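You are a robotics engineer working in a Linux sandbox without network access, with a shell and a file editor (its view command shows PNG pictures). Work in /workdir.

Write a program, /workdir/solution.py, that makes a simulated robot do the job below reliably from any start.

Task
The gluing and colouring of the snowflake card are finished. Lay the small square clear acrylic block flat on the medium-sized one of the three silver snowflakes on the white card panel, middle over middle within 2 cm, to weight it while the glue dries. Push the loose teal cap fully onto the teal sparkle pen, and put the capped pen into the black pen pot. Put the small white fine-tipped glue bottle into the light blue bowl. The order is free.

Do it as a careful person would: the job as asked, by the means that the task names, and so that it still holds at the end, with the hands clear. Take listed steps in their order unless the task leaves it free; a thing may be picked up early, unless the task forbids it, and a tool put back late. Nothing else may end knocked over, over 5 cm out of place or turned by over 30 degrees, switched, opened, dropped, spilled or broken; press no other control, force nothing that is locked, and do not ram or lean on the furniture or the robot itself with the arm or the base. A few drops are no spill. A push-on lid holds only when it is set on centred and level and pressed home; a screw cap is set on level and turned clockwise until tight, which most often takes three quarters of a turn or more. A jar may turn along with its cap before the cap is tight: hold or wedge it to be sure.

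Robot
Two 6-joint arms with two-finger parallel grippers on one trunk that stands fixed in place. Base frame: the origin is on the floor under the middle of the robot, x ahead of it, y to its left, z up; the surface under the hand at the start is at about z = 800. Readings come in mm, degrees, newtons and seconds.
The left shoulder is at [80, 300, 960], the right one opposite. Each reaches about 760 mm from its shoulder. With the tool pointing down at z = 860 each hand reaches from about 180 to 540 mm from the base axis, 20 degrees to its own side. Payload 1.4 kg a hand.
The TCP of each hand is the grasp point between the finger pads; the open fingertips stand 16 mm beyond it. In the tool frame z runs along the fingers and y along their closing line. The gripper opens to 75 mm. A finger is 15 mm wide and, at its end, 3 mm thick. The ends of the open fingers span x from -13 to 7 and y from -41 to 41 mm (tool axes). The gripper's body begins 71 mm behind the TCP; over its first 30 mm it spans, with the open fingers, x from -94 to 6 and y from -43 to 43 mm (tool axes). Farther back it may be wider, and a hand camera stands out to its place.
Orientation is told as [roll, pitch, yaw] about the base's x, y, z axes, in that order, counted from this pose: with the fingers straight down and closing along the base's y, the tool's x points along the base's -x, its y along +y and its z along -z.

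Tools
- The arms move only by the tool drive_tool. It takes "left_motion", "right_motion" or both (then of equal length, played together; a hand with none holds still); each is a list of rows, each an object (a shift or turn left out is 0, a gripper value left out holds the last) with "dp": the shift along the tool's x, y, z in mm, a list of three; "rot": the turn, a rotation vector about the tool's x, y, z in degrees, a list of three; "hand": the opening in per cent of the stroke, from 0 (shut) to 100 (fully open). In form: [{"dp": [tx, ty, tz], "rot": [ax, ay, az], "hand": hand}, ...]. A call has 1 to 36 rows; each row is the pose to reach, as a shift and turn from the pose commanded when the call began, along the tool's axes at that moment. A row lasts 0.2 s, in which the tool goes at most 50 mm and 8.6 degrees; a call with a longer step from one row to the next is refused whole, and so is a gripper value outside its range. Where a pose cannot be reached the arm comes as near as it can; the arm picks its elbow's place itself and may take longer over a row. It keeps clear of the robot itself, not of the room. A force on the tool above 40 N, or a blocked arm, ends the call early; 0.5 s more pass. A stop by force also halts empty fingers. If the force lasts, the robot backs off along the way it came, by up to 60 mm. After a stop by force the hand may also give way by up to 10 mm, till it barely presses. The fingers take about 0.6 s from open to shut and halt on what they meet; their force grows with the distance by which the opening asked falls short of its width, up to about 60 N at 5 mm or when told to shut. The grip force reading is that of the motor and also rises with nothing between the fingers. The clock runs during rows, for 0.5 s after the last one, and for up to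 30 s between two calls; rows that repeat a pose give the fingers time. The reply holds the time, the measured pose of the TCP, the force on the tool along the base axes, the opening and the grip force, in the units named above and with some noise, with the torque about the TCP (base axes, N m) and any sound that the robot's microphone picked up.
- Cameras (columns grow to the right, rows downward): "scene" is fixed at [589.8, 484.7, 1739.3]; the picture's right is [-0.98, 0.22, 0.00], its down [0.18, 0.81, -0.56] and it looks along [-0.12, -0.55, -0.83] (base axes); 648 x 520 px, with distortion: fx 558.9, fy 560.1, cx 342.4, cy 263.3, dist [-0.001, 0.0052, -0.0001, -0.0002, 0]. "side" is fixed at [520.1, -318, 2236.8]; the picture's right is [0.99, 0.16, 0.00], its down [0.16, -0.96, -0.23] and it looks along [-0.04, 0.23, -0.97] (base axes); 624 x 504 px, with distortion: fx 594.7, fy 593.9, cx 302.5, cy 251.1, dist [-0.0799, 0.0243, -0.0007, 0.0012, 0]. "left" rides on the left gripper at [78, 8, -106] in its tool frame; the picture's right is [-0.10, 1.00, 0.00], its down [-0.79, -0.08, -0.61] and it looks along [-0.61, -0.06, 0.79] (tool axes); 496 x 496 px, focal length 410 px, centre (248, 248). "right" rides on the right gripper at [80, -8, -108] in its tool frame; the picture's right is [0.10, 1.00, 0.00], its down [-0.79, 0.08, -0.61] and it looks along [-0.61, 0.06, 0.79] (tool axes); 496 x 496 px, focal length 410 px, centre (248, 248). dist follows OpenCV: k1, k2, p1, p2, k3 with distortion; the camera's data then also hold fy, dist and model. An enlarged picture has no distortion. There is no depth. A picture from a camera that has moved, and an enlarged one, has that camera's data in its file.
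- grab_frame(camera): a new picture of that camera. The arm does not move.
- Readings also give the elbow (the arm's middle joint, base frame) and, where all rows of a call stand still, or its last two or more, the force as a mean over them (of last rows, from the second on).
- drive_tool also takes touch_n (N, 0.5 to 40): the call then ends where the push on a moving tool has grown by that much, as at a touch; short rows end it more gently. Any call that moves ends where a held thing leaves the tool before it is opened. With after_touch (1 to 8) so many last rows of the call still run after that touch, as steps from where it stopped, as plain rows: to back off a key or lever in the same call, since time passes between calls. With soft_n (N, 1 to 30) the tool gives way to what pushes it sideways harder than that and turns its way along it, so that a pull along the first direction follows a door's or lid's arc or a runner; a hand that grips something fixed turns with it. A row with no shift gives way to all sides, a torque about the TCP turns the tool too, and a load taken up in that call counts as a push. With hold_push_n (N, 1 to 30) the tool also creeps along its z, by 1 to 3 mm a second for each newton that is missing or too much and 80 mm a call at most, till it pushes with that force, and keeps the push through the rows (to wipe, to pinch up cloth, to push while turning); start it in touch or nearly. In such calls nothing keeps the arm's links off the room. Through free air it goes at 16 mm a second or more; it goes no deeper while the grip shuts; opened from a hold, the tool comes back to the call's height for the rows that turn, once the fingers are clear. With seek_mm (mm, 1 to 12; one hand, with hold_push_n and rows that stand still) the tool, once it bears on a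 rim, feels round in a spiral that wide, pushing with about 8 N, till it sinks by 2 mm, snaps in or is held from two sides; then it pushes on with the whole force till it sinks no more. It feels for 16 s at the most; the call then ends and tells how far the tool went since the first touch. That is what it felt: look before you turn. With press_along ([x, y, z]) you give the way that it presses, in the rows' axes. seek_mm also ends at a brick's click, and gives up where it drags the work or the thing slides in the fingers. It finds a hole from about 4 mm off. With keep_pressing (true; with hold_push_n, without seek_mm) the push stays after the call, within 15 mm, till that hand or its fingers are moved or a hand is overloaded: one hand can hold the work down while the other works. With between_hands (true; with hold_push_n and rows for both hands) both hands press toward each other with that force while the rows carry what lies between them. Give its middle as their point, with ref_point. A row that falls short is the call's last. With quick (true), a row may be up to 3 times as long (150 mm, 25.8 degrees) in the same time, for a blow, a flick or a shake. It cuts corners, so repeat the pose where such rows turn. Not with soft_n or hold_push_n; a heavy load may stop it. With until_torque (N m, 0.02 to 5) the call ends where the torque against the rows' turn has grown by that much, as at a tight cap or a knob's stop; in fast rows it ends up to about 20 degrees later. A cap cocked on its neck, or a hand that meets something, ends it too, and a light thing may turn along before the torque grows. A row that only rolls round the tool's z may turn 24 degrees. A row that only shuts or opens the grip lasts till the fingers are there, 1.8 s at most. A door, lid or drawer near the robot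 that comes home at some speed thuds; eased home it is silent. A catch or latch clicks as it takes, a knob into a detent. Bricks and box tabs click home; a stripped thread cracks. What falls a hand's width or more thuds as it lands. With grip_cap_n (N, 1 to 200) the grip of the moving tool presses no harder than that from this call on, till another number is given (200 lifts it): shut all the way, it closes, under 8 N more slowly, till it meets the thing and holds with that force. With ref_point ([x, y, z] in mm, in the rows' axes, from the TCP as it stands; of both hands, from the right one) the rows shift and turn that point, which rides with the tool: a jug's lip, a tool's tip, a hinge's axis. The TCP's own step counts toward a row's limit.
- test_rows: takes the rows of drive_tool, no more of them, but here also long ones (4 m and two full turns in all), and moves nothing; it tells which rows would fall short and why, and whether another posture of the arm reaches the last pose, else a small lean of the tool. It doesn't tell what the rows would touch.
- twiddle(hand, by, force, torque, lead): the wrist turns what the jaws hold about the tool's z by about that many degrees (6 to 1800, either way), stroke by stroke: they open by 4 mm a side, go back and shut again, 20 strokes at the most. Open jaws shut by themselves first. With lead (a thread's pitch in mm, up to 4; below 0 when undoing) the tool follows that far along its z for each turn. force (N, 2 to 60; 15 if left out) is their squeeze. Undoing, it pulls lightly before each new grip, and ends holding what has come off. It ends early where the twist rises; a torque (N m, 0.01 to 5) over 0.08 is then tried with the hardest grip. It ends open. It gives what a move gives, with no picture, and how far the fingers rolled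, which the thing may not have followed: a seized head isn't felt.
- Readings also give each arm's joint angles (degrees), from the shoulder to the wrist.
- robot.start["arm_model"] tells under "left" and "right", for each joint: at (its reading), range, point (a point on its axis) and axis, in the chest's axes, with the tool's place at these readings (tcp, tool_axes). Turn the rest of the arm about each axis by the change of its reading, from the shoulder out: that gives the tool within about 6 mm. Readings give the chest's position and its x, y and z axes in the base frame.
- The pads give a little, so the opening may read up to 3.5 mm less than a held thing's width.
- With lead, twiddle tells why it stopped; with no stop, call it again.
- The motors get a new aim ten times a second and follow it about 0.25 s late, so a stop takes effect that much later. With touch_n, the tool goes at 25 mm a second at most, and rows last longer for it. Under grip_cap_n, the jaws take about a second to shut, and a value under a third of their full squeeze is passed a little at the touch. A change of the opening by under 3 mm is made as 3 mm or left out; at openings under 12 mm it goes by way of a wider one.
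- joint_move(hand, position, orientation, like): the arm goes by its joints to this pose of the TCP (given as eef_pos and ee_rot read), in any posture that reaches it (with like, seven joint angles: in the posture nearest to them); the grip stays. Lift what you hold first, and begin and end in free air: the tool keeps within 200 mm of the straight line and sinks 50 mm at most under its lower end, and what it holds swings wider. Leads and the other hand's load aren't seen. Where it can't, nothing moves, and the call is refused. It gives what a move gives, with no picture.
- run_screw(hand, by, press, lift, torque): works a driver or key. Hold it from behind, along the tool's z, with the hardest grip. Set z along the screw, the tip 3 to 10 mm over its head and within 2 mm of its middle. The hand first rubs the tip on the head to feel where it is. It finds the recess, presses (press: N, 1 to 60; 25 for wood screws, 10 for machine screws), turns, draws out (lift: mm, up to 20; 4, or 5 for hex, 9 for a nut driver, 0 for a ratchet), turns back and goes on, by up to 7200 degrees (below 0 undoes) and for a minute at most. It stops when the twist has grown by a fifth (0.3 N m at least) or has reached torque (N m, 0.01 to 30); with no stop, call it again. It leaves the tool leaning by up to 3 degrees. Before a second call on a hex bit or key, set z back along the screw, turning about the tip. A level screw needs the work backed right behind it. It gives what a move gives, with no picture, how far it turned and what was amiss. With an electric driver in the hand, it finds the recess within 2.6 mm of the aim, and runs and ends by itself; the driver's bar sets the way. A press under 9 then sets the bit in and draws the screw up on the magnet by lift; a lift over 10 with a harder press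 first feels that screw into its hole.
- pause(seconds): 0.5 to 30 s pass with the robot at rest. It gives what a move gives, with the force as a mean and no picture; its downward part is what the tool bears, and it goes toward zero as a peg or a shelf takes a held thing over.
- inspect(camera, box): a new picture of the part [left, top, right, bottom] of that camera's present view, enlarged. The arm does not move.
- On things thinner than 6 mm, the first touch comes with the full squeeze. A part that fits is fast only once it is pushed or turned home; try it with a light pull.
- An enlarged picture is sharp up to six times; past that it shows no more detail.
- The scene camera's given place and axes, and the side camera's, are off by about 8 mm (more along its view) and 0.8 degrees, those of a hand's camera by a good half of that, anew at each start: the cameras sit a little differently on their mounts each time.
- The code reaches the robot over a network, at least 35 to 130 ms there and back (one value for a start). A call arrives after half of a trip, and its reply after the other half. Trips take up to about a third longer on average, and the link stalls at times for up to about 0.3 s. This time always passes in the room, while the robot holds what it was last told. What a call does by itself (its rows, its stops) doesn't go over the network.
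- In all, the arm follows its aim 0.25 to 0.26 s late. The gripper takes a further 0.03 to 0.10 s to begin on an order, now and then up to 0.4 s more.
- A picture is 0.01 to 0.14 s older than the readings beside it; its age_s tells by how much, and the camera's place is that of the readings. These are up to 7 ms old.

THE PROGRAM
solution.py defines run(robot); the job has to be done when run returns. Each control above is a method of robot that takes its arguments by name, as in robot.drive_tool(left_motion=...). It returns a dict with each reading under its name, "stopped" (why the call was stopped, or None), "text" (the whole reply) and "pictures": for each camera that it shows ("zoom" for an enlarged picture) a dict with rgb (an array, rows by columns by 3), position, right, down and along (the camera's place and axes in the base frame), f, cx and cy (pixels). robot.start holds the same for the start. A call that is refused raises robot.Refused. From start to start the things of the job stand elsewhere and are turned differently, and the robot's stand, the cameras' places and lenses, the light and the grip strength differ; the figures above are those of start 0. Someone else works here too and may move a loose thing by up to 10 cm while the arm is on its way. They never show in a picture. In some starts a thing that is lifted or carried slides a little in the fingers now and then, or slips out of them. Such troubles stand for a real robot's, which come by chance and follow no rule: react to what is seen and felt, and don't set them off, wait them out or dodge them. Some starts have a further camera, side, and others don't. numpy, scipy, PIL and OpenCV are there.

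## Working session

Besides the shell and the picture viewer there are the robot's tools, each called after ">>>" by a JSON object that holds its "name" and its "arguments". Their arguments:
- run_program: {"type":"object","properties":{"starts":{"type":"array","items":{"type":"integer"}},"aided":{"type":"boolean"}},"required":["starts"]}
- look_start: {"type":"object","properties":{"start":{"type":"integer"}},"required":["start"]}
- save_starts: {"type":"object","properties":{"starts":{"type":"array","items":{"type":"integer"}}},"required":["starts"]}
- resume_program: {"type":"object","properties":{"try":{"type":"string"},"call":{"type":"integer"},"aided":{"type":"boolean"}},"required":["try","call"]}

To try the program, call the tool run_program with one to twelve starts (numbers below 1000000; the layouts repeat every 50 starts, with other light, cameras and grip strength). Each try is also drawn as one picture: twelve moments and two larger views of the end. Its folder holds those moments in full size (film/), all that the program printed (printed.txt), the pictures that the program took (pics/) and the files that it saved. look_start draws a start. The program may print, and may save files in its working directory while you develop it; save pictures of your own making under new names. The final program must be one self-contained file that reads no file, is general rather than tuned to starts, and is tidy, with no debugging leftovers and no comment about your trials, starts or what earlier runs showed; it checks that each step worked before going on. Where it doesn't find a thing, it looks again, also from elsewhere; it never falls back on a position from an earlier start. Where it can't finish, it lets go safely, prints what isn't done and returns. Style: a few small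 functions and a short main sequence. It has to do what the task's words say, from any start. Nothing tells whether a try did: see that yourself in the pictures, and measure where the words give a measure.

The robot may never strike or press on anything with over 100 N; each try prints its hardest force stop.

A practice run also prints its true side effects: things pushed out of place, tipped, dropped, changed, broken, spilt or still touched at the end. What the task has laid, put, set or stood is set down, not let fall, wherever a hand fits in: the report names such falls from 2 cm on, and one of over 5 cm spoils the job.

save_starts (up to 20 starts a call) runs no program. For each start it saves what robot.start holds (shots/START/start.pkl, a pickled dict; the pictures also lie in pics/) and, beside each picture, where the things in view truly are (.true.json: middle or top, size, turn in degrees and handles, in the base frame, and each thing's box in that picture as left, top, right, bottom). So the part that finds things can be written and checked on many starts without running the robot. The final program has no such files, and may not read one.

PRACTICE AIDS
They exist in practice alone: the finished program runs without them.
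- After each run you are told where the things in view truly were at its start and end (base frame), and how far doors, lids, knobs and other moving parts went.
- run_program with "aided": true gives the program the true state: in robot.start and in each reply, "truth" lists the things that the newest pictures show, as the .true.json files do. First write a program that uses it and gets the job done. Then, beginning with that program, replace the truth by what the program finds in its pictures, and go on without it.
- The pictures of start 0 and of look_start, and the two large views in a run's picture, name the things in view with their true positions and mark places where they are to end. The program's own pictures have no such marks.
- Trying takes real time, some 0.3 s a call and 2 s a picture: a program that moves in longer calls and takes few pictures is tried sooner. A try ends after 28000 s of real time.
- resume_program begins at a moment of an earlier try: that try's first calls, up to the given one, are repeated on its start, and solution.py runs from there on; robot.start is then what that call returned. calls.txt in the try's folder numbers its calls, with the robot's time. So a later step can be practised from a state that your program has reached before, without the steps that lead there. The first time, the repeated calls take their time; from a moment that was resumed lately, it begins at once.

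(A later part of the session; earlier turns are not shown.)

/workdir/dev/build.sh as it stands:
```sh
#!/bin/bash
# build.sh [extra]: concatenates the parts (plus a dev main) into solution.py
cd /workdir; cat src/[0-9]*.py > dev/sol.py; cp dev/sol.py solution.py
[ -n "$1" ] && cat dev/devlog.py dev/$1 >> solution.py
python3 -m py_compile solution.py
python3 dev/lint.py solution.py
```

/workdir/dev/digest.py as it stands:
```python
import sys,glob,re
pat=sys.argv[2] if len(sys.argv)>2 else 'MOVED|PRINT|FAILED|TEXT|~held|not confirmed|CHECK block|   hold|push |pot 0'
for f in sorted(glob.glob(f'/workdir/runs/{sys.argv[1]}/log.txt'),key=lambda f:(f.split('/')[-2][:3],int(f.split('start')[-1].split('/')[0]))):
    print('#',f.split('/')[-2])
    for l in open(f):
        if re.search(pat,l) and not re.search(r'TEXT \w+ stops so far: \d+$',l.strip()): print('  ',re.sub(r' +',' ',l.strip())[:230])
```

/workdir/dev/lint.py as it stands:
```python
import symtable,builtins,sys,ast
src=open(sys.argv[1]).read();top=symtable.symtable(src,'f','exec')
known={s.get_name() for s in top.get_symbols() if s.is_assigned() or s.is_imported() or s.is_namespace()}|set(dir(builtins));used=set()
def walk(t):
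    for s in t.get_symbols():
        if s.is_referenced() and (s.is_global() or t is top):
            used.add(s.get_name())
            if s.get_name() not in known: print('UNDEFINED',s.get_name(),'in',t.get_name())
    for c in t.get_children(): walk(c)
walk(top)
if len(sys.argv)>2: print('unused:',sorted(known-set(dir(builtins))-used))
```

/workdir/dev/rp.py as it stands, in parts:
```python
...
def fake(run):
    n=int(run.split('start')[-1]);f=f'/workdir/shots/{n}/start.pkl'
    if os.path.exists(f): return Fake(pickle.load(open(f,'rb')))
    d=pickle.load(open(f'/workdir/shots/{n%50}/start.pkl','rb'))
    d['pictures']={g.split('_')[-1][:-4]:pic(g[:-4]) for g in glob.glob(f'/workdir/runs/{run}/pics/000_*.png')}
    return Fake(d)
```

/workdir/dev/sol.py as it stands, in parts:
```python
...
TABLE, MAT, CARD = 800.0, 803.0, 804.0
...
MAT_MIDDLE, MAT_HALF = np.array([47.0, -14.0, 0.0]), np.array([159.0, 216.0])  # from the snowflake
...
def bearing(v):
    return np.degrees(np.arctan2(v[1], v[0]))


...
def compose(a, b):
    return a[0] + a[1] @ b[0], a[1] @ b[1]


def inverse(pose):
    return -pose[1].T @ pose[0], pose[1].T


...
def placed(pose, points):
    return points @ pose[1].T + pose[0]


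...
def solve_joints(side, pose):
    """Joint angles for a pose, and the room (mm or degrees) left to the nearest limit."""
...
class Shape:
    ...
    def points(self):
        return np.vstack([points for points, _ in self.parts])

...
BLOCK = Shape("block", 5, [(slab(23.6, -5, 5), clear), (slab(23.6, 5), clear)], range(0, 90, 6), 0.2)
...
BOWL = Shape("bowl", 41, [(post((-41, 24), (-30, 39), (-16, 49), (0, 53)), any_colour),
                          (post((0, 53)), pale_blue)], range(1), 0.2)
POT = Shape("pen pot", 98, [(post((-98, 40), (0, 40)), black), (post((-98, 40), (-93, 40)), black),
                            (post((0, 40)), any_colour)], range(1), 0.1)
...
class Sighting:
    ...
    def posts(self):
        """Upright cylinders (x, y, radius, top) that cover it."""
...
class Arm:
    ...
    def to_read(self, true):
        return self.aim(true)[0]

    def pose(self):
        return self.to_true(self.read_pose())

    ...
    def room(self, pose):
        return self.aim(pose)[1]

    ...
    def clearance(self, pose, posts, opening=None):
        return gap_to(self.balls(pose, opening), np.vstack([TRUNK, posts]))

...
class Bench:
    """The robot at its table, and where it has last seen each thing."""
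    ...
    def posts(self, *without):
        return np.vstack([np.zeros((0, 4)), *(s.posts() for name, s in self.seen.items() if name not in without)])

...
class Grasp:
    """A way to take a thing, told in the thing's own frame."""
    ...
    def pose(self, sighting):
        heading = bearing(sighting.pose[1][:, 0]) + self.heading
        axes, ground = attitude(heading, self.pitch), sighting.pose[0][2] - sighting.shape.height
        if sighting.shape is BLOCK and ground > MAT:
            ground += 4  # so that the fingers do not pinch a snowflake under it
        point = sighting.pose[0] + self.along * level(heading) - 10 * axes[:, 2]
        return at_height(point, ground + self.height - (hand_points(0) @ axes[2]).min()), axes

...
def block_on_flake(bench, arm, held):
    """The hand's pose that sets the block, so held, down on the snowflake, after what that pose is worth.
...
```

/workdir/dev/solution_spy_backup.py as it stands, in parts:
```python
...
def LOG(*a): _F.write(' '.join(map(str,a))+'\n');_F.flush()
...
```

>>> {"name": "run_program", "arguments": {"starts": [250,253,258,259,260,261,262,263,264,265,266,267], "aided": true}}

```text
start 250: the program ran to its end; ended at 462 s after 327 calls; force stops 0; side effects: none; picture: runs/082_start250/film.png
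truly, at the start (base frame, mm): small acrylic block middle [452.0, -39.0, 805.0], turned -28.0 degrees; medium silver snowflake middle [727.0, 3.0, 804.0], turned -88.0 degrees; teal sparkle pen middle [495.0, 99.0, 806.0], turned -90.0 degrees; pen pot middle [446.0, 280.0, 849.0], turned 5.0 degrees; fine-tip glue bottle middle [575.0, -120.0, 812.0], turned -90.0 degrees; blue sorting bowl middle [487.0, -332.0, 821.0], turned 37.0 degrees; pen middle [430.0, 304.0, 875.0], turned -59.0 degrees; marker pen middle [429.0, 281.0, 871.0], turned 112.0 degrees; pencil middle [433.0, 251.0, 889.0], turned 67.0 degrees; pencil middle [459.0, 309.0, 889.0], turned -114.0 degrees; pen middle [463.0, 257.0, 875.0], turned 125.0 degrees; pen middle [474.0, 282.0, 875.0], turned -173.0 degrees; silver sparkle pen middle [664.0, -368.0, 806.0], turned 95.0 degrees; glue nozzle middle [615.0, -120.0, 812.0], turned -90.0 degrees; silver pen cap middle [669.0, -424.0, 806.0], turned 95.0 degrees; teal pen cap middle [560.0, 130.0, 820.0], turned -90.0 degrees
truly, at the end (base frame, mm): small acrylic block middle [724.0, 5.0, 809.0], turned 66.0 degrees; medium silver snowflake middle [727.0, 3.0, 804.0], turned -88.0 degrees; teal sparkle pen middle [454.0, 273.0, 873.0], turned -11.0 degrees; pen pot middle [446.0, 280.0, 849.0], turned 5.0 degrees; fine-tip glue bottle middle [489.0, -333.0, 828.0], turned -90.0 degrees; blue sorting bowl middle [487.0, -332.0, 821.0], turned 37.0 degrees; teal pen cap middle [454.0, 273.0, 929.0], turned -100.0 degrees; pen middle [430.0, 304.0, 875.0], turned -59.0 degrees; pencil middle [433.0, 251.0, 889.0], turned 67.0 degrees; pencil middle [459.0, 309.0, 889.0], turned -114.0 degrees; marker pen middle [429.0, 281.0, 871.0],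 turned 112.0 degrees; pen middle [463.0, 257.0, 875.0], turned 125.0 degrees; pen middle [474.0, 282.0, 875.0], turned -173.0 degrees; glue nozzle middle [527.0, -333.0, 840.0], turned -90.0 degrees

start 253: the program ran to its end; ended at 451 s after 304 calls; force stops 0; side effects: none; picture: runs/082_start253/film.png
truly, at the start (base frame, mm): small acrylic block middle [481.0, -26.0, 805.0], turned 19.0 degrees; medium silver snowflake middle [727.0, 3.0, 804.0], turned -88.0 degrees; teal sparkle pen middle [495.0, 99.0, 806.0], turned -90.0 degrees; pen pot middle [453.0, 313.0, 849.0], turned 66.0 degrees; fine-tip glue bottle middle [575.0, -120.0, 812.0], turned -90.0 degrees; blue sorting bowl middle [520.0, -359.0, 821.0], turned -27.0 degrees; pen middle [425.0, 311.0, 875.0], turned 2.0 degrees; pencil middle [434.0, 339.0, 889.0], turned -53.0 degrees; marker pen middle [444.0, 299.0, 871.0], turned 172.0 degrees; pen middle [465.0, 338.0, 875.0], turned -112.0 degrees; pencil middle [472.0, 287.0, 889.0], turned 128.0 degrees; pen middle [481.0, 317.0, 875.0], turned -174.0 degrees; silver sparkle pen middle [664.0, -368.0, 806.0], turned 95.0 degrees; glue nozzle middle [615.0, -120.0, 812.0], turned -90.0 degrees; silver pen cap middle [669.0, -424.0, 806.0], turned 95.0 degrees; teal pen cap middle [560.0, 130.0, 820.0], turned -90.0 degrees
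truly, at the end (base frame, mm): small acrylic block middle [720.0, 4.0, 809.0], turned -24.0 degrees; medium silver snowflake middle [727.0, 3.0, 804.0], turned -88.0 degrees; teal sparkle pen middle [457.0, 319.0, 873.0], turned 25.0 degrees; pen pot middle [453.0, 313.0, 849.0], turned 66.0 degrees; fine-tip glue bottle middle [519.0, -360.0, 827.0], turned -90.0 degrees; blue sorting bowl middle [520.0, -359.0, 821.0], turned -27.0 degrees; teal pen cap middle [457.0, 319.0, 929.0], turned -28.0 degrees; pencil middle [434.0, 339.0, 889.0], turned -53.0 degrees; pen middle [425.0, 311.0, 875.0], turned 2.0 degrees; marker pen middle [444.0, 299.0, 871.0], turned 173.0 degrees; pencil middle [472.0, 287.0, 889.0], turned 128.0 degrees; pen middle [465.0, 338.0, 875.0], turned -112.0 degrees; pen middle [481.0, 317.0, 875.0], turned -174.0 degrees; glue nozzle middle [557.0, -360.0, 838.0], turned -90.0 degrees

start 258: the program ran to its end; ended at 429 s after 313 calls; force stops 0; side effects: none; picture: runs/082_start258/film.png
truly, at the start (base frame, mm): small acrylic block middle [530.0, -54.0, 805.0], turned -123.0 degrees; medium silver snowflake middle [677.0, -47.0, 804.0], turned -88.0 degrees; teal sparkle pen middle [445.0, 49.0, 806.0], turned -90.0 degrees; pen pot middle [365.0, 198.0, 849.0], turned 73.0 degrees; fine-tip glue bottle middle [525.0, -170.0, 812.0], turned -90.0 degrees; blue sorting bowl middle [456.0, -297.0, 821.0], turned 37.0 degrees; pen middle [374.0, 225.0, 875.0], turned -105.0 degrees; pen middle [393.0, 206.0, 875.0], turned -167.0 degrees; pencil middle [343.0, 221.0, 889.0], turned -46.0 degrees; pen middle [337.0, 192.0, 875.0], turned 9.0 degrees; marker pen middle [358.0, 183.0, 871.0], turned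 180.0 degrees; pencil middle [387.0, 175.0, 889.0], turned 135.0 degrees; glue nozzle middle [565.0, -170.0, 812.0], turned -90.0 degrees; large acrylic block middle [605.0, 225.0, 806.0], turned -82.0 degrees; white background card middle [620.0, 350.0, 800.0], turned -94.0 degrees; silver sparkle pen middle [614.0, -418.0, 806.0], turned 95.0 degrees
truly, at the end (base frame, mm): small acrylic block middle [678.0, -49.0, 809.0], turned -159.0 degrees; medium silver snowflake middle [677.0, -47.0, 804.0], turned -88.0 degrees; teal sparkle pen middle [372.0, 202.0, 873.0], turned -13.0 degrees; pen pot middle [365.0, 198.0, 849.0], turned 73.0 degrees; fine-tip glue bottle middle [460.0, -297.0, 828.0], turned -94.0 degrees; blue sorting bowl middle [456.0, -297.0, 821.0], turned 37.0 degrees; teal pen cap middle [372.0, 202.0, 929.0], turned -123.0 degrees; pencil middle [343.0, 221.0, 889.0], turned -46.0 degrees; pen middle [374.0, 225.0, 875.0], turned -105.0 degrees; pen middle [337.0, 192.0, 875.0], turned 9.0 degrees; pen middle [393.0, 206.0, 875.0], turned -167.0 degrees; pencil middle [387.0, 175.0, 889.0], turned 135.0 degrees; marker pen middle [358.0, 183.0, 871.0], turned 180.0 degrees; glue nozzle middle [498.0, -296.0, 841.0], turned -94.0 degrees; silver sparkle pen middle [614.0, -418.0, 806.0], turned 95.0 degrees; large acrylic block middle [605.0, 225.0, 806.0], turned -82.0 degrees

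start 259: the program ran to its end; ended at 405 s after 300 calls; force stops 0; side effects: none; picture: runs/082_start259/film.png
truly, at the start (base frame, mm): small acrylic block middle [426.0, -55.0, 805.0], turned 38.0 degrees; medium silver snowflake middle [577.0, -47.0, 804.0], turned -88.0 degrees; teal sparkle pen middle [345.0, 49.0, 806.0], turned -90.0 degrees; pen pot middle [328.0, 264.0, 849.0], turned 49.0 degrees; fine-tip glue bottle middle [425.0, -170.0, 812.0], turned -90.0 degrees; blue sorting bowl middle [406.0, -373.0, 821.0], turned -137.0 degrees; pen middle [347.0, 285.0, 875.0], turned -129.0 degrees; pen middle [356.0, 260.0, 875.0], turned 169.0 degrees; pencil middle [317.0, 294.0, 889.0], turned -70.0 degrees; pencil middle [339.0, 234.0, 889.0], turned 111.0 degrees; marker pen middle [316.0, 253.0, 871.0], turned 156.0 degrees; pen middle [300.0, 270.0, 875.0], turned -15.0 degrees; large acrylic block middle [505.0, 225.0, 806.0], turned -82.0 degrees; white background card middle [520.0, 350.0, 800.0], turned -94.0 degrees; glue nozzle middle [465.0, -170.0, 812.0], turned -90.0 degrees; red stopper pin middle [548.0, -295.0, 802.0], turned -165.0 degrees
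truly, at the end (base frame, mm): small acrylic block middle [582.0, -45.0, 809.0], turned 27.0 degrees; medium silver snowflake middle [577.0, -47.0, 804.0], turned -88.0 degrees; teal sparkle pen middle [338.0, 264.0, 873.0], turned 13.0 degrees; pen pot middle [328.0, 264.0, 849.0], turned 49.0 degrees; fine-tip glue bottle middle [407.0, -373.0, 828.0], turned -60.0 degrees; blue sorting bowl middle [406.0, -373.0, 821.0], turned -137.0 degrees; teal pen cap middle [338.0, 264.0, 929.0], turned -35.0 degrees; pencil middle [317.0, 294.0, 889.0], turned -70.0 degrees; pen middle [300.0, 270.0, 875.0], turned -15.0 degrees; pen middle [347.0, 285.0, 875.0], turned -129.0 degrees; pencil middle [339.0, 234.0, 889.0], turned 111.0 degrees; pen middle [356.0, 260.0, 875.0], turned 169.0 degrees; marker pen middle [316.0, 253.0, 871.0], turned 156.0 degrees; glue nozzle middle [440.0, -354.0, 839.0], turned -60.0 degrees; silver sparkle pen middle [514.0, -418.0, 806.0], turned 95.0 degrees; white background card middle [520.0, 350.0, 800.0], turned -94.0 degrees

start 260: the program ran to its end; ended at 497 s after 338 calls; force stops 0; side effects: none; picture: runs/082_start260/film.png
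truly, at the start (base frame, mm): small acrylic block middle [565.0, -58.0, 805.0], turned 146.0 degrees; medium silver snowflake middle [727.0, 3.0, 804.0], turned -88.0 degrees; teal sparkle pen middle [495.0, 99.0, 806.0], turned -90.0 degrees; pen pot middle [525.0, 237.0, 849.0], turned 120.0 degrees; fine-tip glue bottle middle [575.0, -120.0, 812.0], turned -90.0 degrees; blue sorting bowl middle [470.0, -232.0, 821.0], turned 153.0 degrees; pencil middle [493.0, 237.0, 889.0], turned 1.0 degrees; pen middle [512.0, 262.0, 875.0], turned -58.0 degrees; pen middle [510.0, 213.0, 875.0], turned 56.0 degrees; pen middle [538.0, 262.0, 875.0], turned -120.0 degrees; marker pen middle [531.0, 222.0, 871.0], turned -134.0 degrees; pencil middle [557.0, 237.0, 889.0], turned -178.0 degrees; silver sparkle pen middle [664.0, -368.0, 806.0], turned 95.0 degrees; glue nozzle middle [615.0, -120.0, 812.0], turned -90.0 degrees; silver pen cap middle [669.0, -424.0, 806.0], turned 95.0 degrees; teal pen cap middle [560.0, 130.0, 820.0], turned -90.0 degrees
truly, at the end (base frame, mm): small acrylic block middle [728.0, 1.0, 809.0], turned 157.0 degrees; medium silver snowflake middle [727.0, 3.0, 804.0], turned -88.0 degrees; teal sparkle pen middle [527.0, 242.0, 873.0], turned 16.0 degrees; pen pot middle [525.0, 237.0, 849.0], turned 120.0 degrees; fine-tip glue bottle middle [469.0, -233.0, 827.0], turned -90.0 degrees; blue sorting bowl middle [470.0, -232.0, 821.0], turned 153.0 degrees; pencil middle [493.0, 237.0, 889.0], turned 1.0 degrees; teal pen cap middle [527.0, 242.0, 929.0], turned -123.0 degrees; pen middle [512.0, 262.0, 875.0], turned -58.0 degrees; pen middle [510.0, 213.0, 875.0], turned 56.0 degrees; pen middle [538.0, 262.0, 875.0], turned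 -120.0 degrees; marker pen middle [531.0, 222.0, 871.0], turned -134.0 degrees; pencil middle [557.0, 237.0, 889.0], turned -178.0 degrees; glue nozzle middle [507.0, -233.0, 838.0], turned -90.0 degrees

start 261: the program ran to its end; ended at 537 s after 371 calls; force stops 0; side effects: none; picture: runs/082_start261/film.png
truly, at the start (base frame, mm): small acrylic block middle [492.0, 82.0, 805.0], turned -117.0 degrees; medium silver snowflake middle [727.0, 103.0, 804.0], turned -88.0 degrees; teal sparkle pen middle [495.0, 199.0, 806.0], turned -90.0 degrees; pen pot middle [424.0, 323.0, 849.0], turned -99.0 degrees; fine-tip glue bottle middle [575.0, -20.0, 812.0], turned -90.0 degrees; blue sorting bowl middle [455.0, -242.0, 821.0], turned 102.0 degrees; pencil middle [449.0, 303.0, 889.0], turned 142.0 degrees; pen middle [451.0, 332.0, 875.0], turned -163.0 degrees; pen middle [419.0, 295.0, 875.0], turned 83.0 degrees; marker pen middle [429.0, 339.0, 871.0], turned 7.0 degrees; pen middle [398.0, 312.0, 875.0], turned 21.0 degrees; pencil middle [399.0, 343.0, 889.0], turned -37.0 degrees; teal pen cap middle [560.0, 230.0, 820.0], turned -90.0 degrees; large acrylic block middle [655.0, 375.0, 806.0], turned -82.0 degrees; white background card middle [670.0, 500.0, 800.0], turned -94.0 degrees; silver sparkle pen middle [664.0, -268.0, 806.0], turned 95.0 degrees
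truly, at the end (base frame, mm): small acrylic block middle [721.0, 105.0, 809.0], turned -104.0 degrees; medium silver snowflake middle [729.0, 102.0, 804.0], turned -88.0 degrees; teal sparkle pen middle [422.0, 318.0, 873.0], turned -67.0 degrees; pen pot middle [424.0, 323.0, 849.0], turned -99.0 degrees; fine-tip glue bottle middle [455.0, -243.0, 827.0], turned -42.0 degrees; blue sorting bowl middle [455.0, -242.0, 821.0], turned 101.0 degrees; teal pen cap middle [422.0, 318.0, 929.0], turned -136.0 degrees; pencil middle [399.0, 343.0, 889.0], turned -37.0 degrees; pen middle [398.0, 312.0, 875.0], turned 21.0 degrees; pen middle [419.0, 295.0, 875.0], turned 83.0 degrees; pencil middle [449.0, 303.0, 889.0], turned 142.0 degrees; marker pen middle [429.0, 339.0, 871.0], turned 7.0 degrees; pen middle [451.0, 332.0, 875.0], turned -163.0 degrees; glue nozzle middle [480.0, -214.0, 839.0], turned -42.0 degrees

start 262: the program ran to its end; ended at 469 s after 338 calls; force stops 0; side effects: none; picture: runs/082_start262/film.png
truly, at the start (base frame, mm): small acrylic block middle [423.0, -63.0, 805.0], turned -100.0 degrees; medium silver snowflake middle [627.0, 3.0, 804.0], turned -88.0 degrees; teal sparkle pen middle [395.0, 99.0, 806.0], turned -90.0 degrees; pen pot middle [350.0, 259.0, 849.0], turned 78.0 degrees; fine-tip glue bottle middle [475.0, -120.0, 812.0], turned -90.0 degrees; blue sorting bowl middle [442.0, -214.0, 821.0], turned 168.0 degrees; pen middle [377.0, 269.0, 875.0], turned -162.0 degrees; pen middle [357.0, 286.0, 875.0], turned -100.0 degrees; pencil middle [374.0, 238.0, 889.0], turned 140.0 degrees; pencil middle [326.0, 280.0, 889.0], turned -41.0 degrees; marker pen middle [345.0, 243.0, 871.0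], turned -175.0 degrees; pen middle [323.0, 251.0, 875.0], turned 14.0 degrees; large acrylic block middle [555.0, 275.0, 806.0], turned -82.0 degrees; silver sparkle pen middle [564.0, -368.0, 806.0], turned 95.0 degrees; teal pen cap middle [460.0, 130.0, 820.0], turned -90.0 degrees; white background card middle [570.0, 400.0, 800.0], turned -94.0 degrees
truly, at the end (base frame, mm): small acrylic block middle [629.0, 2.0, 809.0], turned -27.0 degrees; medium silver snowflake middle [627.0, 3.0, 804.0], turned -88.0 degrees; teal sparkle pen middle [358.0, 260.0, 873.0], turned 2.0 degrees; pen pot middle [350.0, 259.0, 849.0], turned 78.0 degrees; fine-tip glue bottle middle [445.0, -215.0, 828.0], turned -89.0 degrees; blue sorting bowl middle [442.0, -214.0, 821.0], turned 168.0 degrees; teal pen cap middle [358.0, 260.0, 929.0], turned -115.0 degrees; pencil middle [326.0, 280.0, 889.0], turned -41.0 degrees; pen middle [357.0, 286.0, 875.0], turned -100.0 degrees; pen middle [323.0, 251.0, 875.0], turned 14.0 degrees; pencil middle [374.0, 238.0, 889.0], turned 140.0 degrees; pen middle [377.0, 269.0, 875.0], turned -162.0 degrees; marker pen middle [345.0, 243.0, 871.0], turned -175.0 degrees; glue nozzle middle [483.0, -215.0, 840.0], turned -89.0 degrees; silver sparkle pen middle [564.0, -368.0, 806.0], turned 95.0 degrees; large acrylic block middle [555.0, 275.0, 806.0], turned -82.0 degrees

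start 263: the program ran to its end; ended at 408 s after 289 calls; force stops 0; side effects: none; picture: runs/082_start263/film.png
truly, at the start (base frame, mm): small acrylic block middle [413.0, 16.0, 805.0], turned 103.0 degrees; medium silver snowflake middle [677.0, 53.0, 804.0], turned -88.0 degrees; teal sparkle pen middle [445.0, 149.0, 806.0], turned -90.0 degrees; pen pot middle [465.0, 303.0, 849.0], turned -109.0 degrees; fine-tip glue bottle middle [525.0, -70.0, 812.0], turned -90.0 degrees; blue sorting bowl middle [375.0, -249.0, 821.0], turned -54.0 degrees; pen middle [437.0, 296.0, 875.0], turned 11.0 degrees; pencil middle [444.0, 327.0, 889.0], turned -47.0 degrees; pen middle [455.0, 277.0, 875.0], turned 73.0 degrees; marker pen middle [472.0, 318.0, 871.0], turned -3.0 degrees; pencil middle [486.0, 279.0, 889.0], turned 132.0 degrees; pen middle [493.0, 308.0, 875.0], turned -173.0 degrees; silver sparkle pen middle [614.0, -318.0, 806.0], turned 95.0 degrees; teal pen cap middle [510.0, 180.0, 820.0], turned -90.0 degrees; silver pen cap middle [619.0, -374.0, 806.0], turned 95.0 degrees; gold sparkle pen middle [651.0, -322.0, 806.0], turned 98.0 degrees
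truly, at the end (base frame, mm): small acrylic block middle [677.0, 53.0, 809.0], turned 68.0 degrees; medium silver snowflake middle [677.0, 53.0, 804.0], turned -88.0 degrees; teal sparkle pen middle [456.0, 297.0, 873.0], turned 15.0 degrees; pen pot middle [465.0, 303.0, 849.0], turned -109.0 degrees; fine-tip glue bottle middle [374.0, -249.0, 827.0], turned -21.0 degrees; blue sorting bowl middle [375.0, -249.0, 821.0], turned -54.0 degrees; teal pen cap middle [456.0, 297.0, 929.0], turned -118.0 degrees; pencil middle [444.0, 327.0, 889.0], turned -47.0 degrees; pen middle [437.0, 296.0, 875.0], turned 11.0 degrees; pen middle [455.0, 277.0, 875.0], turned 73.0 degrees; pencil middle [486.0, 279.0, 889.0], turned 132.0 degrees; marker pen middle [472.0, 318.0, 871.0], turned -2.0 degrees; glue nozzle middle [388.0, -213.0, 839.0], turned -21.0 degrees; pen middle [493.0, 308.0, 875.0], turned -173.0 degrees; large acrylic block middle [605.0, 325.0, 806.0], turned -82.0 degrees; silver sparkle pen middle [614.0, -318.0, 806.0], turned 95.0 degrees

start 264: the program ran to its end; ended at 421 s after 285 calls; force stops 0; side effects: none; picture: runs/082_start264/film.png
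truly, at the start (base frame, mm): small acrylic block middle [517.0, 0.0, 805.0], turned -52.0 degrees; medium silver snowflake middle [677.0, -47.0, 804.0], turned -88.0 degrees; teal sparkle pen middle [445.0, 49.0, 806.0], turned -90.0 degrees; pen pot middle [403.0, 256.0, 849.0], turned -120.0 degrees; fine-tip glue bottle middle [525.0, -170.0, 812.0], turned -90.0 degrees; blue sorting bowl middle [484.0, -342.0, 821.0], turned 94.0 degrees; pen middle [431.0, 255.0, 875.0], turned 176.0 degrees; marker pen middle [413.0, 269.0, 871.0], turned -14.0 degrees; pencil middle [419.0, 228.0, 889.0], turned 121.0 degrees; pencil middle [387.0, 283.0, 889.0], turned -58.0 degrees; pen middle [388.0, 232.0, 875.0], turned 62.0 degrees; pen middle [374.0, 255.0, 875.0], turned 0.0 degrees; large acrylic block middle [605.0, 225.0, 806.0], turned -82.0 degrees; white background card middle [620.0, 350.0, 800.0], turned -94.0 degrees; glue nozzle middle [565.0, -170.0, 812.0], turned -90.0 degrees; teal pen cap middle [510.0, 80.0, 820.0], turned -90.0 degrees
truly, at the end (base frame, mm): small acrylic block middle [675.0, -48.0, 809.0], turned -68.0 degrees; medium silver snowflake middle [677.0, -47.0, 804.0], turned -88.0 degrees; teal sparkle pen middle [404.0, 250.0, 873.0], turned 5.0 degrees; pen pot middle [403.0, 256.0, 849.0], turned -120.0 degrees; fine-tip glue bottle middle [484.0, -343.0, 827.0], turned -90.0 degrees; blue sorting bowl middle [484.0, -342.0, 821.0], turned 94.0 degrees; teal pen cap middle [404.0, 250.0, 929.0], turned -74.0 degrees; pencil middle [387.0, 283.0, 889.0], turned -58.0 degrees; pen middle [374.0, 255.0, 875.0], turned 0.0 degrees; pen middle [388.0, 232.0, 875.0], turned 62.0 degrees; pencil middle [419.0, 228.0, 889.0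], turned 121.0 degrees; marker pen middle [413.0, 269.0, 871.0], turned -13.0 degrees; pen middle [431.0, 255.0, 875.0], turned 176.0 degrees; glue nozzle middle [522.0, -343.0, 839.0], turned -90.0 degrees; silver sparkle pen middle [614.0, -418.0, 806.0], turned 95.0 degrees; white background card middle [620.0, 350.0, 800.0], turned -94.0 degrees

start 265: the program ran to its end; ended at 465 s after 329 calls; force stops 0; side effects: none; picture: runs/082_start265/film.png
truly, at the start (base frame, mm): small acrylic block middle [532.0, -19.0, 805.0], turned 152.0 degrees; medium silver snowflake middle [727.0, 3.0, 804.0], turned -88.0 degrees; teal sparkle pen middle [495.0, 99.0, 806.0], turned -90.0 degrees; pen pot middle [491.0, 377.0, 849.0], turned 125.0 degrees; fine-tip glue bottle middle [575.0, -120.0, 812.0], turned -90.0 degrees; blue sorting bowl middle [440.0, -333.0, 821.0], turned 72.0 degrees; pencil middle [459.0, 374.0, 889.0], turned 6.0 degrees; pen middle [479.0, 352.0, 875.0], turned 61.0 degrees; pen middle [475.0, 400.0, 875.0], turned -53.0 degrees; marker pen middle [499.0, 362.0, 871.0], turned -128.0 degrees; pen middle [502.0, 404.0, 875.0], turned -115.0 degrees; pencil middle [523.0, 381.0, 889.0], turned -173.0 degrees; silver sparkle pen middle [664.0, -368.0, 806.0], turned 95.0 degrees; glue nozzle middle [615.0, -120.0, 812.0], turned -90.0 degrees; silver pen cap middle [669.0, -424.0, 806.0], turned 95.0 degrees; teal pen cap middle [560.0, 130.0, 820.0], turned -90.0 degrees
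truly, at the end (base frame, mm): small acrylic block middle [724.0, 3.0, 809.0], turned 156.0 degrees; medium silver snowflake middle [727.0, 3.0, 804.0], turned -88.0 degrees; teal sparkle pen middle [490.0, 379.0, 873.0], turned -9.0 degrees; pen pot middle [491.0, 377.0, 849.0], turned 125.0 degrees; fine-tip glue bottle middle [445.0, -330.0, 828.0], turned -64.0 degrees; blue sorting bowl middle [440.0, -333.0, 821.0], turned 72.0 degrees; teal pen cap middle [490.0, 379.0, 929.0], turned -35.0 degrees; pencil middle [459.0, 374.0, 889.0], turned 6.0 degrees; pen middle [479.0, 352.0, 875.0], turned 61.0 degrees; pen middle [475.0, 400.0, 875.0], turned -53.0 degrees; marker pen middle [499.0, 362.0, 871.0], turned -128.0 degrees; pen middle [502.0, 404.0, 875.0], turned -115.0 degrees; pencil middle [523.0, 381.0, 889.0], turned -173.0 degrees; glue nozzle middle [477.0, -311.0, 841.0], turned -64.0 degrees

start 266: the program ran to its end; ended at 440 s after 299 calls; force stops 0; side effects: none; picture: runs/082_start266/film.png
truly, at the start (base frame, mm): small acrylic block middle [526.0, -96.0, 805.0], turned 8.0 degrees; medium silver snowflake middle [677.0, -47.0, 804.0], turned -88.0 degrees; teal sparkle pen middle [445.0, 49.0, 806.0], turned -90.0 degrees; pen pot middle [374.0, 235.0, 849.0], turned -42.0 degrees; fine-tip glue bottle middle [525.0, -170.0, 812.0], turned -90.0 degrees; blue sorting bowl middle [485.0, -263.0, 821.0], turned -174.0 degrees; pencil middle [404.0, 245.0, 889.0], turned -161.0 degrees; pen middle [381.0, 262.0, 875.0], turned -106.0 degrees; pen middle [394.0, 215.0, 875.0], turned 140.0 degrees; marker pen middle [363.0, 248.0, 871.0], turned 64.0 degrees; large acrylic block middle [605.0,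 225.0, 806.0], turned -82.0 degrees; white background card middle [620.0, 350.0, 800.0], turned -94.0 degrees; pen middle [369.0, 207.0, 875.0], turned 78.0 degrees; pencil middle [344.0, 225.0, 889.0], turned 20.0 degrees; glue nozzle middle [565.0, -170.0, 812.0], turned -90.0 degrees; teal pen cap middle [510.0, 80.0, 820.0], turned -90.0 degrees
truly, at the end (base frame, mm): small acrylic block middle [679.0, -47.0, 809.0], turned 22.0 degrees; medium silver snowflake middle [677.0, -47.0, 804.0], turned -88.0 degrees; teal sparkle pen middle [382.0, 228.0, 873.0], turned -111.0 degrees; pen pot middle [374.0, 235.0, 849.0], turned -42.0 degrees; fine-tip glue bottle middle [485.0, -264.0, 827.0], turned -90.0 degrees; blue sorting bowl middle [485.0, -263.0, 821.0], turned -174.0 degrees; teal pen cap middle [382.0, 228.0, 929.0], turned -139.0 degrees; pencil middle [344.0, 225.0, 889.0], turned 20.0 degrees; pen middle [381.0, 262.0, 875.0], turned -106.0 degrees; pencil middle [404.0, 245.0, 889.0], turned -161.0 degrees; marker pen middle [363.0, 248.0, 871.0], turned 64.0 degrees; pen middle [369.0, 207.0, 875.0], turned 78.0 degrees; pen middle [396.0, 216.0, 875.0], turned 148.0 degrees; glue nozzle middle [523.0, -264.0, 839.0], turned -90.0 degrees; silver sparkle pen middle [614.0, -418.0, 806.0], turned 95.0 degrees; large acrylic block middle [605.0, 225.0, 806.0], turned -82.0 degrees

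start 267: the program ran to its end; ended at 415 s after 283 calls; force stops 0; side effects: none; picture: runs/082_start267/film.png
truly, at the start (base frame, mm): small acrylic block middle [503.0, 108.0, 805.0], turned -76.0 degrees; medium silver snowflake middle [677.0, 53.0, 804.0], turned -88.0 degrees; teal sparkle pen middle [445.0, 149.0, 806.0], turned -90.0 degrees; pen pot middle [459.0, 315.0, 849.0], turned -40.0 degrees; fine-tip glue bottle middle [525.0, -70.0, 812.0], turned -90.0 degrees; blue sorting bowl middle [367.0, -214.0, 821.0], turned 139.0 degrees; pencil middle [429.0, 304.0, 889.0], turned 22.0 degrees; marker pen middle [448.0, 327.0, 871.0], turned 67.0 degrees; pen middle [455.0, 287.0, 875.0], turned 80.0 degrees; pen middle [465.0, 343.0, 875.0], turned -104.0 degrees; pen middle [480.0, 296.0, 875.0], turned 142.0 degrees; pencil middle [489.0, 326.0, 889.0], turned -159.0 degrees; silver sparkle pen middle [614.0, -318.0, 806.0], turned 95.0 degrees; silver pen cap middle [619.0, -374.0, 806.0], turned 95.0 degrees; teal pen cap middle [510.0, 180.0, 820.0], turned -90.0 degrees; gold sparkle pen middle [651.0, -322.0, 806.0], turned 98.0 degrees
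truly, at the end (base frame, mm): small acrylic block middle [683.0, 51.0, 809.0], turned -112.0 degrees; medium silver snowflake middle [677.0, 52.0, 804.0], turned -88.0 degrees; teal sparkle pen middle [466.0, 312.0, 873.0], turned -46.0 degrees; pen pot middle [459.0, 315.0, 849.0], turned -40.0 degrees; fine-tip glue bottle middle [368.0, -214.0, 828.0], turned -24.0 degrees; blue sorting bowl middle [367.0, -214.0, 821.0], turned 139.0 degrees; teal pen cap middle [466.0, 312.0, 929.0], turned 162.0 degrees; pencil middle [429.0, 303.0, 889.0], turned 22.0 degrees; marker pen middle [448.0, 327.0, 871.0], turned 67.0 degrees; pen middle [455.0, 287.0, 874.0], turned 80.0 degrees; pen middle [465.0, 343.0, 875.0], turned -104.0 degrees; pencil middle [489.0, 326.0, 889.0], turned -159.0 degrees; pen middle [480.0, 296.0, 875.0], turned 142.0 degrees; glue nozzle middle [382.0, -178.0, 839.0], turned -24.0 degrees; large acrylic block middle [605.0, 325.0, 806.0], turned -82.0 degrees; silver sparkle pen middle [614.0, -318.0, 806.0], turned 95.0 degrees
```

```bash
cd /workdir; python3 dev/digest.py '082*' 'MOVED|PRINT|CRASH|TEXT|CHECK block|CHECK low|push ' | grep -v "joint 4 at its end"
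```

```text
# 082_start250
   push 10.0 15.0 True False
   381s PRINT Setback: the left hand misses the block.
   ~MOVED small acrylic block [452. -39. 805.] -> [391. -82. 805.] yaw -30.0 tilt 0 between 371s and 394s
   CHECK low 8.9 true (9.0, 7)
   CHECK block 0.3 seen [-2.8 2.6 5. ] true [-3. 2. 5.]
   462s PRINT Done.
# 082_start253
   push 10.0 15.0 True False
   CHECK low 6.6 true (7.0, 8)
   CHECK block 0.52 seen [-6.5 1.9 5. ] true [-7. 1. 5.]
   451s PRINT Done.
# 082_start258
   push 5.0 10.0 True False
   CHECK low 7.7 true (9.0, 0)
   CHECK block 0.36 seen [ 2.2 -1.6 5. ] true [ 1. -2. 5.]
   429s PRINT Done.
# 082_start259
   push 10.0 15.0 True False
   CHECK low 6.2 true (5.0, 1)
   CHECK block 0.2 seen [4.4 2.6 5. ] true [5. 2. 5.]
   404s PRINT Done.
# 082_start260
   248s PRINT Setback: the pen had to be moved first.
   push 5.0 10.0 True False
   CHECK low 3.2 true (2.0, 6)
   CHECK block 0.47 seen [ 1.9 -1.9 5. ] true [ 1. -2. 5.]
   497s PRINT Done.
# 082_start261
   270s PRINT Setback: the pen had to be moved first.
   push 5.0 10.0 True False
   464s PRINT Setback: the left hand misses the block.
   ~MOVED small acrylic block [492. 82. 805.] -> [479. 4. 805.] yaw -114.0 tilt 0 between 454s and 477s
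   CHECK low 23.1 true (23.0, 13)
   CHECK block 0.46 seen [-5.7 2.2 5. ] true [-8. 3. 5.]
   537s PRINT Done.
# 082_start262
   242s PRINT Setback: the pen had to be moved first.
   push 5.0 10.0 True False
   CHECK low 3.9 true (3.0, 0)
   CHECK block 0.38 seen [ 2.1 -1.5 5. ] true [ 2. -1. 5.]
   469s PRINT Done.
# 082_start263
   push 5.0 10.0 True False
   CHECK low 7.1 true (8.0, 0)
   CHECK block 0.62 seen [-1.1 -0.9 5. ] true [0. 0. 5.]
   408s PRINT Done.
# 082_start264
   push 10.0 15.0 True False
   CHECK low 6.0 true (6.0, 0)
   CHECK block 0.5 seen [-2. -0.2 5. ] true [-2. -1. 5.]
   421s PRINT Done.
# 082_start265
   push 10.0 15.0 True False
   391s PRINT Setback: the left hand misses the block.
   ~MOVED small acrylic block [532. -19. 805.] -> [557. 37. 805.] yaw 148.0 tilt 0 between 381s and 404s
   CHECK low 5.2 true (4.0, 6)
   CHECK block 0.51 seen [-3.2 0.3 5. ] true [-3. 0. 5.]
   465s PRINT Done.
# 082_start266
   push 10.0 15.0 True False
   CHECK low 7.9 true (7.0, 1)
   CHECK block 0.57 seen [2.9 0.5 5. ] true [2. 0. 5.]
   440s PRINT Done.
# 082_start267
   push 10.0 15.0 True False
   CHECK low 8.4 true (9.0, 1)
   CHECK block 0.48 seen [ 6. -1.9 5. ] true [ 6. -1. 5.]
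   415s PRINT Done.
```

```bash
cd /workdir && tail -40 runs/082_start261/log.txt | cut -c1-260; tail -32 runs/082_start261/calls.txt | cut -c1-220
```

```text
  confirm cap 0.57 [-2.5 -0.5  0. ]
  grip left 12.6 34.9 [556.7 225.4 838.3] [2.5, -1.3, 0.7]
355s lift cap@[564.5 230.  820. ]/0:0.55 left h40 p56 a0 -> left cpu0.6
   ~held teal sparkle pen right off in tool by [ 5.2  4.9 -4.9] right 375.0
  creep 18 68/2.4 66/3.5 63/0.7 59/1.2 56/10.9 54/5.6 52/1.9 49/1.9 45/1.5 42/0.9 37/1.2 32/1.7 28/1.3 24/1.1 20/0.7 14/0.5 10/0.7 4/1.7 ang [3.7 0.6]
  capfit 0.67/0.56:6 0.66/0.58:0 0.58/0.58:1 0.65/0.58:1 0.62/0.57:0 0.57:0 0.59:0 0.57:0 0.57:0 0.59:0 0.58:0 0.59:0 0.58:0 0.56:0
  push 5.0 10.0 True False
== cap_pen 410s [ 5. 44. 61. 63. 25. 58.] [-16. -31. 108.  62.  79. -11.]
416s inspect scene pen pot@[429.  323.5 898. ]/0:0.53 -> pen pot@[429.  323.5 898. ]/0:0.53 cpu0.1
   hold pen [0.51, 0.59] [ 0.6 -0.4  1.4  0.   0.1 -3.7]
   hold pen [0.51, 0.57] [-0.7  0.4  0.4  0.   0.7  0.1]
  pot 5 est butt [ -2.9 -11.3 136.8] true butt [ -3.  -12.2 137.6] mid [ -3. -11. 207.]
  pot 13 est butt [-2.6 -4.7  8.5] true butt [-2.  -5.   9.6] mid [-2. -5. 79.]
  potmiss 0/-2 1/1 3/-5 1/1 1/1 1/-1 1/0 1/-0 1/1 1/-0 2/6 1/1
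443s inspect scene pen pot@[429.  323.5 898. ]/0:0.53 -> pen pot@[429.  323.5 898. ]/0:0.52 cpu0.1
  teal scene 454
== put_pen_in_pot 443s [-11. -26. 107.  66.  83. -12.] [-16. -31. 108.  62.  79. -11.]
  flake [0. 0. 0.] 0.155
443s inspect scene block@[495.7  82.2 805. ]/63:0.52 -> block@[495.7  82.2 805. ]/63:0.49 cpu0.1
443s best_grasp block@[495.7  82.2 805. ]/63:0.49 -> left h270 p42 a-20 cpu0.2
  confirm block 0.39 [-0.5 -0.9  0. ]
  grip left 0.0 15.5 [470.1  92.9 816.2] [-1.5, 0.2, 1.5]
464s PRINT Setback: the left hand misses the block.
   ~MOVED small acrylic block [492.  82. 805.] -> [479.   4. 805.] yaw -114.0 tilt 0 between 454s and 477s
  flake [0. 0. 0.] 0.155
477s inspect scene block@[483.2   4.9 805. ]/66:0.39 -> block@[482.4   4.2 805. ]/66:0.46 cpu0.1
477s best_grasp block@[482.4   4.2 805. ]/66:0.46 -> left h270 p42 a-20 cpu0.2
  confirm block 0.44 [-0.6 -2.5  0. ]
  grip left 47.0 29.3 [457.6  12.5 816.4] [-2.2, 1.3, 1.9]
500s lift block@[482.4   4.2 805. ]/66:0.46 left h270 p42 a-20 -> left cpu0.3
  flake [0. 0. 0.] 0.156
CHECK slid False 0.53 (array([ 1.2, -3. , -3.1]), 12)
CHECK low 23.1 true (23.0, 13)
  flake [ 1. -3.  0.] 0.066
  blockfit [-5.7  2.2  5. ] 0.49
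  blockfit [-5.6  2.7  5. ] 0.47
  blockfit [-5.7  2.2  5. ] 0.46
CHECK block 0.46 seen [-5.7  2.2  5. ] true [-8.  3.  5.]
== lay_block_on_flake 537s [-11. -26. 108.  65.  83. -11.] [-17. -32. 108.  62.  78. -11.]
537s PRINT Done.
340 491.5 s drive_tool
341 492.6 s drive_tool
342 493.6 s drive_tool
343 494.7 s drive_tool
344 495.5 s drive_tool
345 496.2 s drive_tool
346 498.0 s drive_tool
347 498.0 s grab_frame
348 499.0 s drive_tool
349 500.3 s drive_tool
350 500.4 s inspect
351 504.7 s drive_tool
352 505.7 s drive_tool
353 505.7 s grab_frame
354 507.2 s drive_tool
355 508.3 s drive_tool
356 509.3 s drive_tool
357 510.4 s drive_tool
358 511.6 s drive_tool
359 512.7 s drive_tool
360 513.7 s drive_tool
361 514.6 s drive_tool
362 515.6 s drive_tool
363 515.6 s grab_frame
364 516.6 s drive_tool
365 519.8 s drive_tool
366 527.1 s drive_tool
367 527.8 s drive_tool
368 527.9 s inspect
369 527.9 s inspect
370 536.7 s pause
371 536.8 s inspect
```

```bash
cd /workdir && grep -h "CHECK low" runs/07[0-9]_*/log.txt runs/08*/log.txt | awk '{print int($3)}' | sort -n | uniq -c; grep "CHECK low" runs/07[0-9]_*/log.txt runs/08*/log.txt | awk '$3>13'
```

```text
      1 1
      3 3
      3 4
      4 5
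     12 6
     15 7
     22 8
      6 9
      2 10
      2 11
      1 22
      1 23
runs/070_start211/log.txt:CHECK low 22.4 true (22.0, 12)
runs/082_start261/log.txt:CHECK low 23.1 true (23.0, 13)
```

```bash
cd /workdir && cat dev/rp.py | head -60; cat src/10_geometry.py
```

```text
import json,os,numpy as np
from PIL import Image
def pic(path):
    d=json.load(open(path+'.json'));d['rgb']=np.array(Image.open(path+'.png').convert('RGB'));return d
import glob,pickle
class Fake:
    def __init__(s,start): s.start=start
def fake(run):
    n=int(run.split('start')[-1]);f=f'/workdir/shots/{n}/start.pkl'
    if os.path.exists(f): return Fake(pickle.load(open(f,'rb')))
    d=pickle.load(open(f'/workdir/shots/{n%50}/start.pkl','rb'))
    d['pictures']={g.split('_')[-1][:-4]:pic(g[:-4]) for g in glob.glob(f'/workdir/runs/{run}/pics/000_*.png')}
    return Fake(d)
# ---------------------------------------------------------------- geometry

SIDES = {"left": 1, "right": -1}
TOOL_DOWN = np.diag([-1.0, 1.0, -1.0])
LINKS = np.array([264.0, 252.24, 74.0])
FOREARM_BEND = 13.76
WRIST_TO_TCP = np.array([44.0, 0.0, 166.3])
JOINT_MIN = np.array([-148, -88, 2, -88, 2, -118])
JOINT_MAX = np.array([173, 118, 175, 88, 178, 118])
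JOINT_STIFFNESS = np.array([80, 80, 80, 10, 10, 10])  # N m per radian


def unit(v):
    return v / np.linalg.norm(v)


def turn(vector):
    return cv2.Rodrigues(np.radians(vector, dtype=float))[0]


def turn_vector(matrix):
    return Rotation.from_matrix(matrix).as_rotvec(degrees=True)


def level(heading):
    return np.array([np.cos(np.radians(heading)), np.sin(np.radians(heading)), 0.0])


def bearing(v):
    return np.degrees(np.arctan2(v[1], v[0]))


def attitude(heading, pitch, roll=0.0):
    """Tool axes with the fingers pointing along heading, pitch degrees below level."""
    return turn(Z * heading) @ turn(Y * (pitch - 90)) @ turn(Z * roll) @ TOOL_DOWN


def compose(a, b):
    return a[0] + a[1] @ b[0], a[1] @ b[1]


def inverse(pose):
    return -pose[1].T @ pose[0], pose[1].T


def nudge(pose, step):
    """The pose after a shift and turn (six numbers) along its own axes."""
    return compose(pose, (step[:3], turn(step[3:])))


def difference(a, b):
    """The step that nudges pose a onto pose b."""
    shift, axes = compose(inverse(a), b)
    return np.r_[shift, turn_vector(axes)]


def shifted(pose, shift):
    return pose[0] + shift, pose[1]


def placed(pose, points):
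    return points @ pose[1].T + pose[0]


def turn_onto(a, b):
    """The shortest turn that takes direction a to direction b."""
    return Rotation.align_vectors([b], [a])[0].as_matrix()


def link_angles(q):
    return np.radians([q[1], q[1] + q[2] - FOREARM_BEND, q[1] + q[2] + q[3]])


def arm_points(side, q):
    """Elbow, wrist pitch joint and wrist yaw joint."""
    angles = link_angles(q)
    out, up = 20 + np.cumsum(LINKS * np.sin(angles)), np.cumsum(LINKS * np.cos(angles))
    return [60, 300 * side, 960] + np.outer(out, level(-side * q[0])) + np.outer(up, Z)


def forward(side, q):
    wrist = turn(Y * (q[1] + q[2] + q[3] - 180)) @ turn(X * side * (q[4] - 90)) @ turn(Z * side * q[5])
    axes = turn(Z * -side * q[0]) @ wrist @ TOOL_DOWN
    return arm_points(side, q)[2] + axes @ WRIST_TO_TCP, axes


def solve_joints(side, pose):
    """Joint angles for a pose, and the room (mm or degrees) left to the nearest limit."""
    wrist = pose[0] - pose[1] @ WRIST_TO_TCP - [60, 300 * side, 960]
    swing = bearing(wrist)
    local = turn(Z * -swing) @ pose[1] @ TOOL_DOWN
    pitch, yaw, roll = bearing(local[::-2, 2]), -np.degrees(np.arcsin(local[1, 2])), bearing(local[1, 1::-1])
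    out = np.hypot(*wrist[:2]) - 20 + LINKS[2] * np.sin(np.radians(pitch))
    up = wrist[2] + LINKS[2] * np.cos(np.radians(pitch))
    a, b, span = LINKS[0], LINKS[1], np.hypot(out, up)
    bend = np.arccos(np.clip((span**2 - a**2 - b**2) / (2 * a * b), -1, 1))
    shoulder = np.degrees(np.arctan2(out, up) - np.arctan2(b * np.sin(bend), a + b * np.cos(bend)))
    elbow = np.degrees(bend) + FOREARM_BEND
    q = np.array([-side * swing, shoulder, elbow, pitch + 180 - shoulder - elbow,
                  90 + side * yaw, side * roll])
    return q, min(a + b - span, *(q - JOINT_MIN), *(JOINT_MAX - q))


def yielding(side, pose, force):
    """How far, in degrees, each soft joint gives under a force at the TCP."""
    q = solve_joints(side, pose)[0]
    levers = np.array([forward(side, q + step)[0] - forward(side, q - step)[0] for step in 0.5 * np.eye(6)])
    return np.degrees(np.degrees(levers) / 1000 @ force / JOINT_STIFFNESS)
```

```bash
cd /workdir && cat > dev/t_blk.py <<'E'
import sys,pickle;sys.path.insert(0,'/workdir/dev')
from sol import *
import rp
np.set_printoptions(precision=1,suppress=True)
def load(RUN):
    st=pickle.load(open(f"/workdir/runs/{RUN}/state.pkl","rb"))
    b=Bench(rp.fake(RUN))
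    for a,e in zip(b.arms,st['errors']): a.errors=e
    b.flake=st['flake'];b.mat=b.flake+MAT_MIDDLE
    S={s.name:s for s in (POT,BOWL,BLOCK)}
    b.seen={k:Sighting(S[k],p[1]) for k,p in st['seen'].items() if k in S}
    return b
if __name__=='__main__':
  for RUN in sys.argv[1:]:
    b=load(RUN);block=b.seen['block'];print(RUN,b.flake,b.left.errors,b.right.errors)
    for arm,pitch,along in product(b.arms,(42,46),(-20,)):
        held = compose(inverse(Grasp(arm, 0, pitch, along).pose(block)), block.pose)
        m,p=block_on_flake(b,arm,held)
        if p is None: print(arm.name,pitch,None);continue
        bl=compose(p,held)
        print(arm.name,pitch,round(m,1),'pitch',np.degrees(np.arcsin(-p[1][2,2])).round(),'head',bearing(p[1][:,2]).round(),'off',bl[0]-b.flake,'low',(placed(bl,BLOCK.points())[:,2].min()-CARD).round(1),'room',round(arm.room(p),1),'gap',round(arm.clearance(p,b.posts('block'),75),1),solve_joints(arm.side,arm.to_read(p))[0])
E
timeout 200 python3 dev/t_blk.py 082_start261 082_start250
```

```text
082_start261 [731.  101.5 804. ] [  0.2  -0.2  -0.1  -8.1  -0.5   3.8   0.1   0.1   0.1   0.8   0.4  -0.5
   0.    0.2  -0.3   5.   -3.4  -8.3   0.2   0.1  -0.2 -30.8   7.3   5.5] [-0.3 -0.1 -0.2  0.4 -0.3 -1.  -0.  -0.1 -0.1  0.6 -0.2  0.2  0.1 -0.2
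  0.   5.2  2.   2.1 -0.2 -0.  -0.1  1.6  0.9 -2.6]
left 42 -25.3 pitch 30.0 head -16.0 off [-8.6  2.6 28.9] low 19.1 room 14.3 gap 37.3 [16.2 72.4 41.9 13.5 90.5 -4.1]
left 46 -29.2 pitch 30.0 head -16.0 off [-8.6  2.6 30.4] low 19.0 room 14.5 gap 37.3 [16.2 72.4 42.  13.5 90.5 -4.1]
right 42 None
right 46 None
082_start250 [728.5   4.1 804. ] [ 0.1 -0.2 -0.1  2.8  1.4 -0.3  0.   0.   0.1  0.1  0.2  0.1  0.1  0.3
 -0.  -0.6 -1.7 -1.   0.3 -0.1 -0.1  9.9 -3.  -4. ] [ 0.1  0.1  0.4 -1.1  0.5  1.   0.1  0.2  0.1  0.3 -0.1  0.3  0.  -0.1
  0.1 -1.1  8.2  8.7 -0.2 -0.1  0.  -1.4  0.   4.4]
left 42 11.6 pitch 36.0 head -24.0 off [-2.7  1.2 13.9] low 6.5 room 3.4 gap 48.2 [23.9 72.7 38.6 11.6 88.8  0.4]
left 46 7.7 pitch 36.0 head -24.0 off [-2.7  1.2 15.5] low 6.5 room 3.6 gap 48.2 [23.9 72.5 38.9 11.5 88.8  0.4]
right 42 8.1 pitch 34.0 head 24.0 off [-2.7 -1.2 15.9] low 7.7 room 5.2 gap 124.7 [24.3 77.5 30.1 16.7 89.4 -1.1]
right 46 4.3 pitch 34.0 head 24.0 off [-2.7 -1.2 17.4] low 7.6 room 5.3 gap 124.7 [24.3 77.4 30.3 16.6 89.4 -1.1]
```

```bash
cd /workdir && cp dev/m_g.py dev/m_pp.py && cat >> dev/m_pp.py <<'E'

def tweak(bench):
    """pull the cap off again once: while easing (A) or unheard afterwards (B)"""
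    G=globals();mode='AB'[int(abs(bench.left.readings['left_eef_pos'][0])*10)%2];LOG('PRINT mode',mode);done=[]
    pt,ph=G['press_together'],G['push_cap_home']
    def press(b,forces):
        if mode=='A' and not done and len(forces)==10 and forces[-1]>0:
            done.append(1);forces=np.linspace(forces[0],-14,10)
        return pt(b,forces)
    def push(b):
        ph(b)
        if mode=='B' and not done:
            done.append(1);pt(b,np.linspace(5,-14,10))
    G['press_together'],G['push_cap_home']=press,push
E
dev/build.sh m_pp.py
```

```text
(no output)
```

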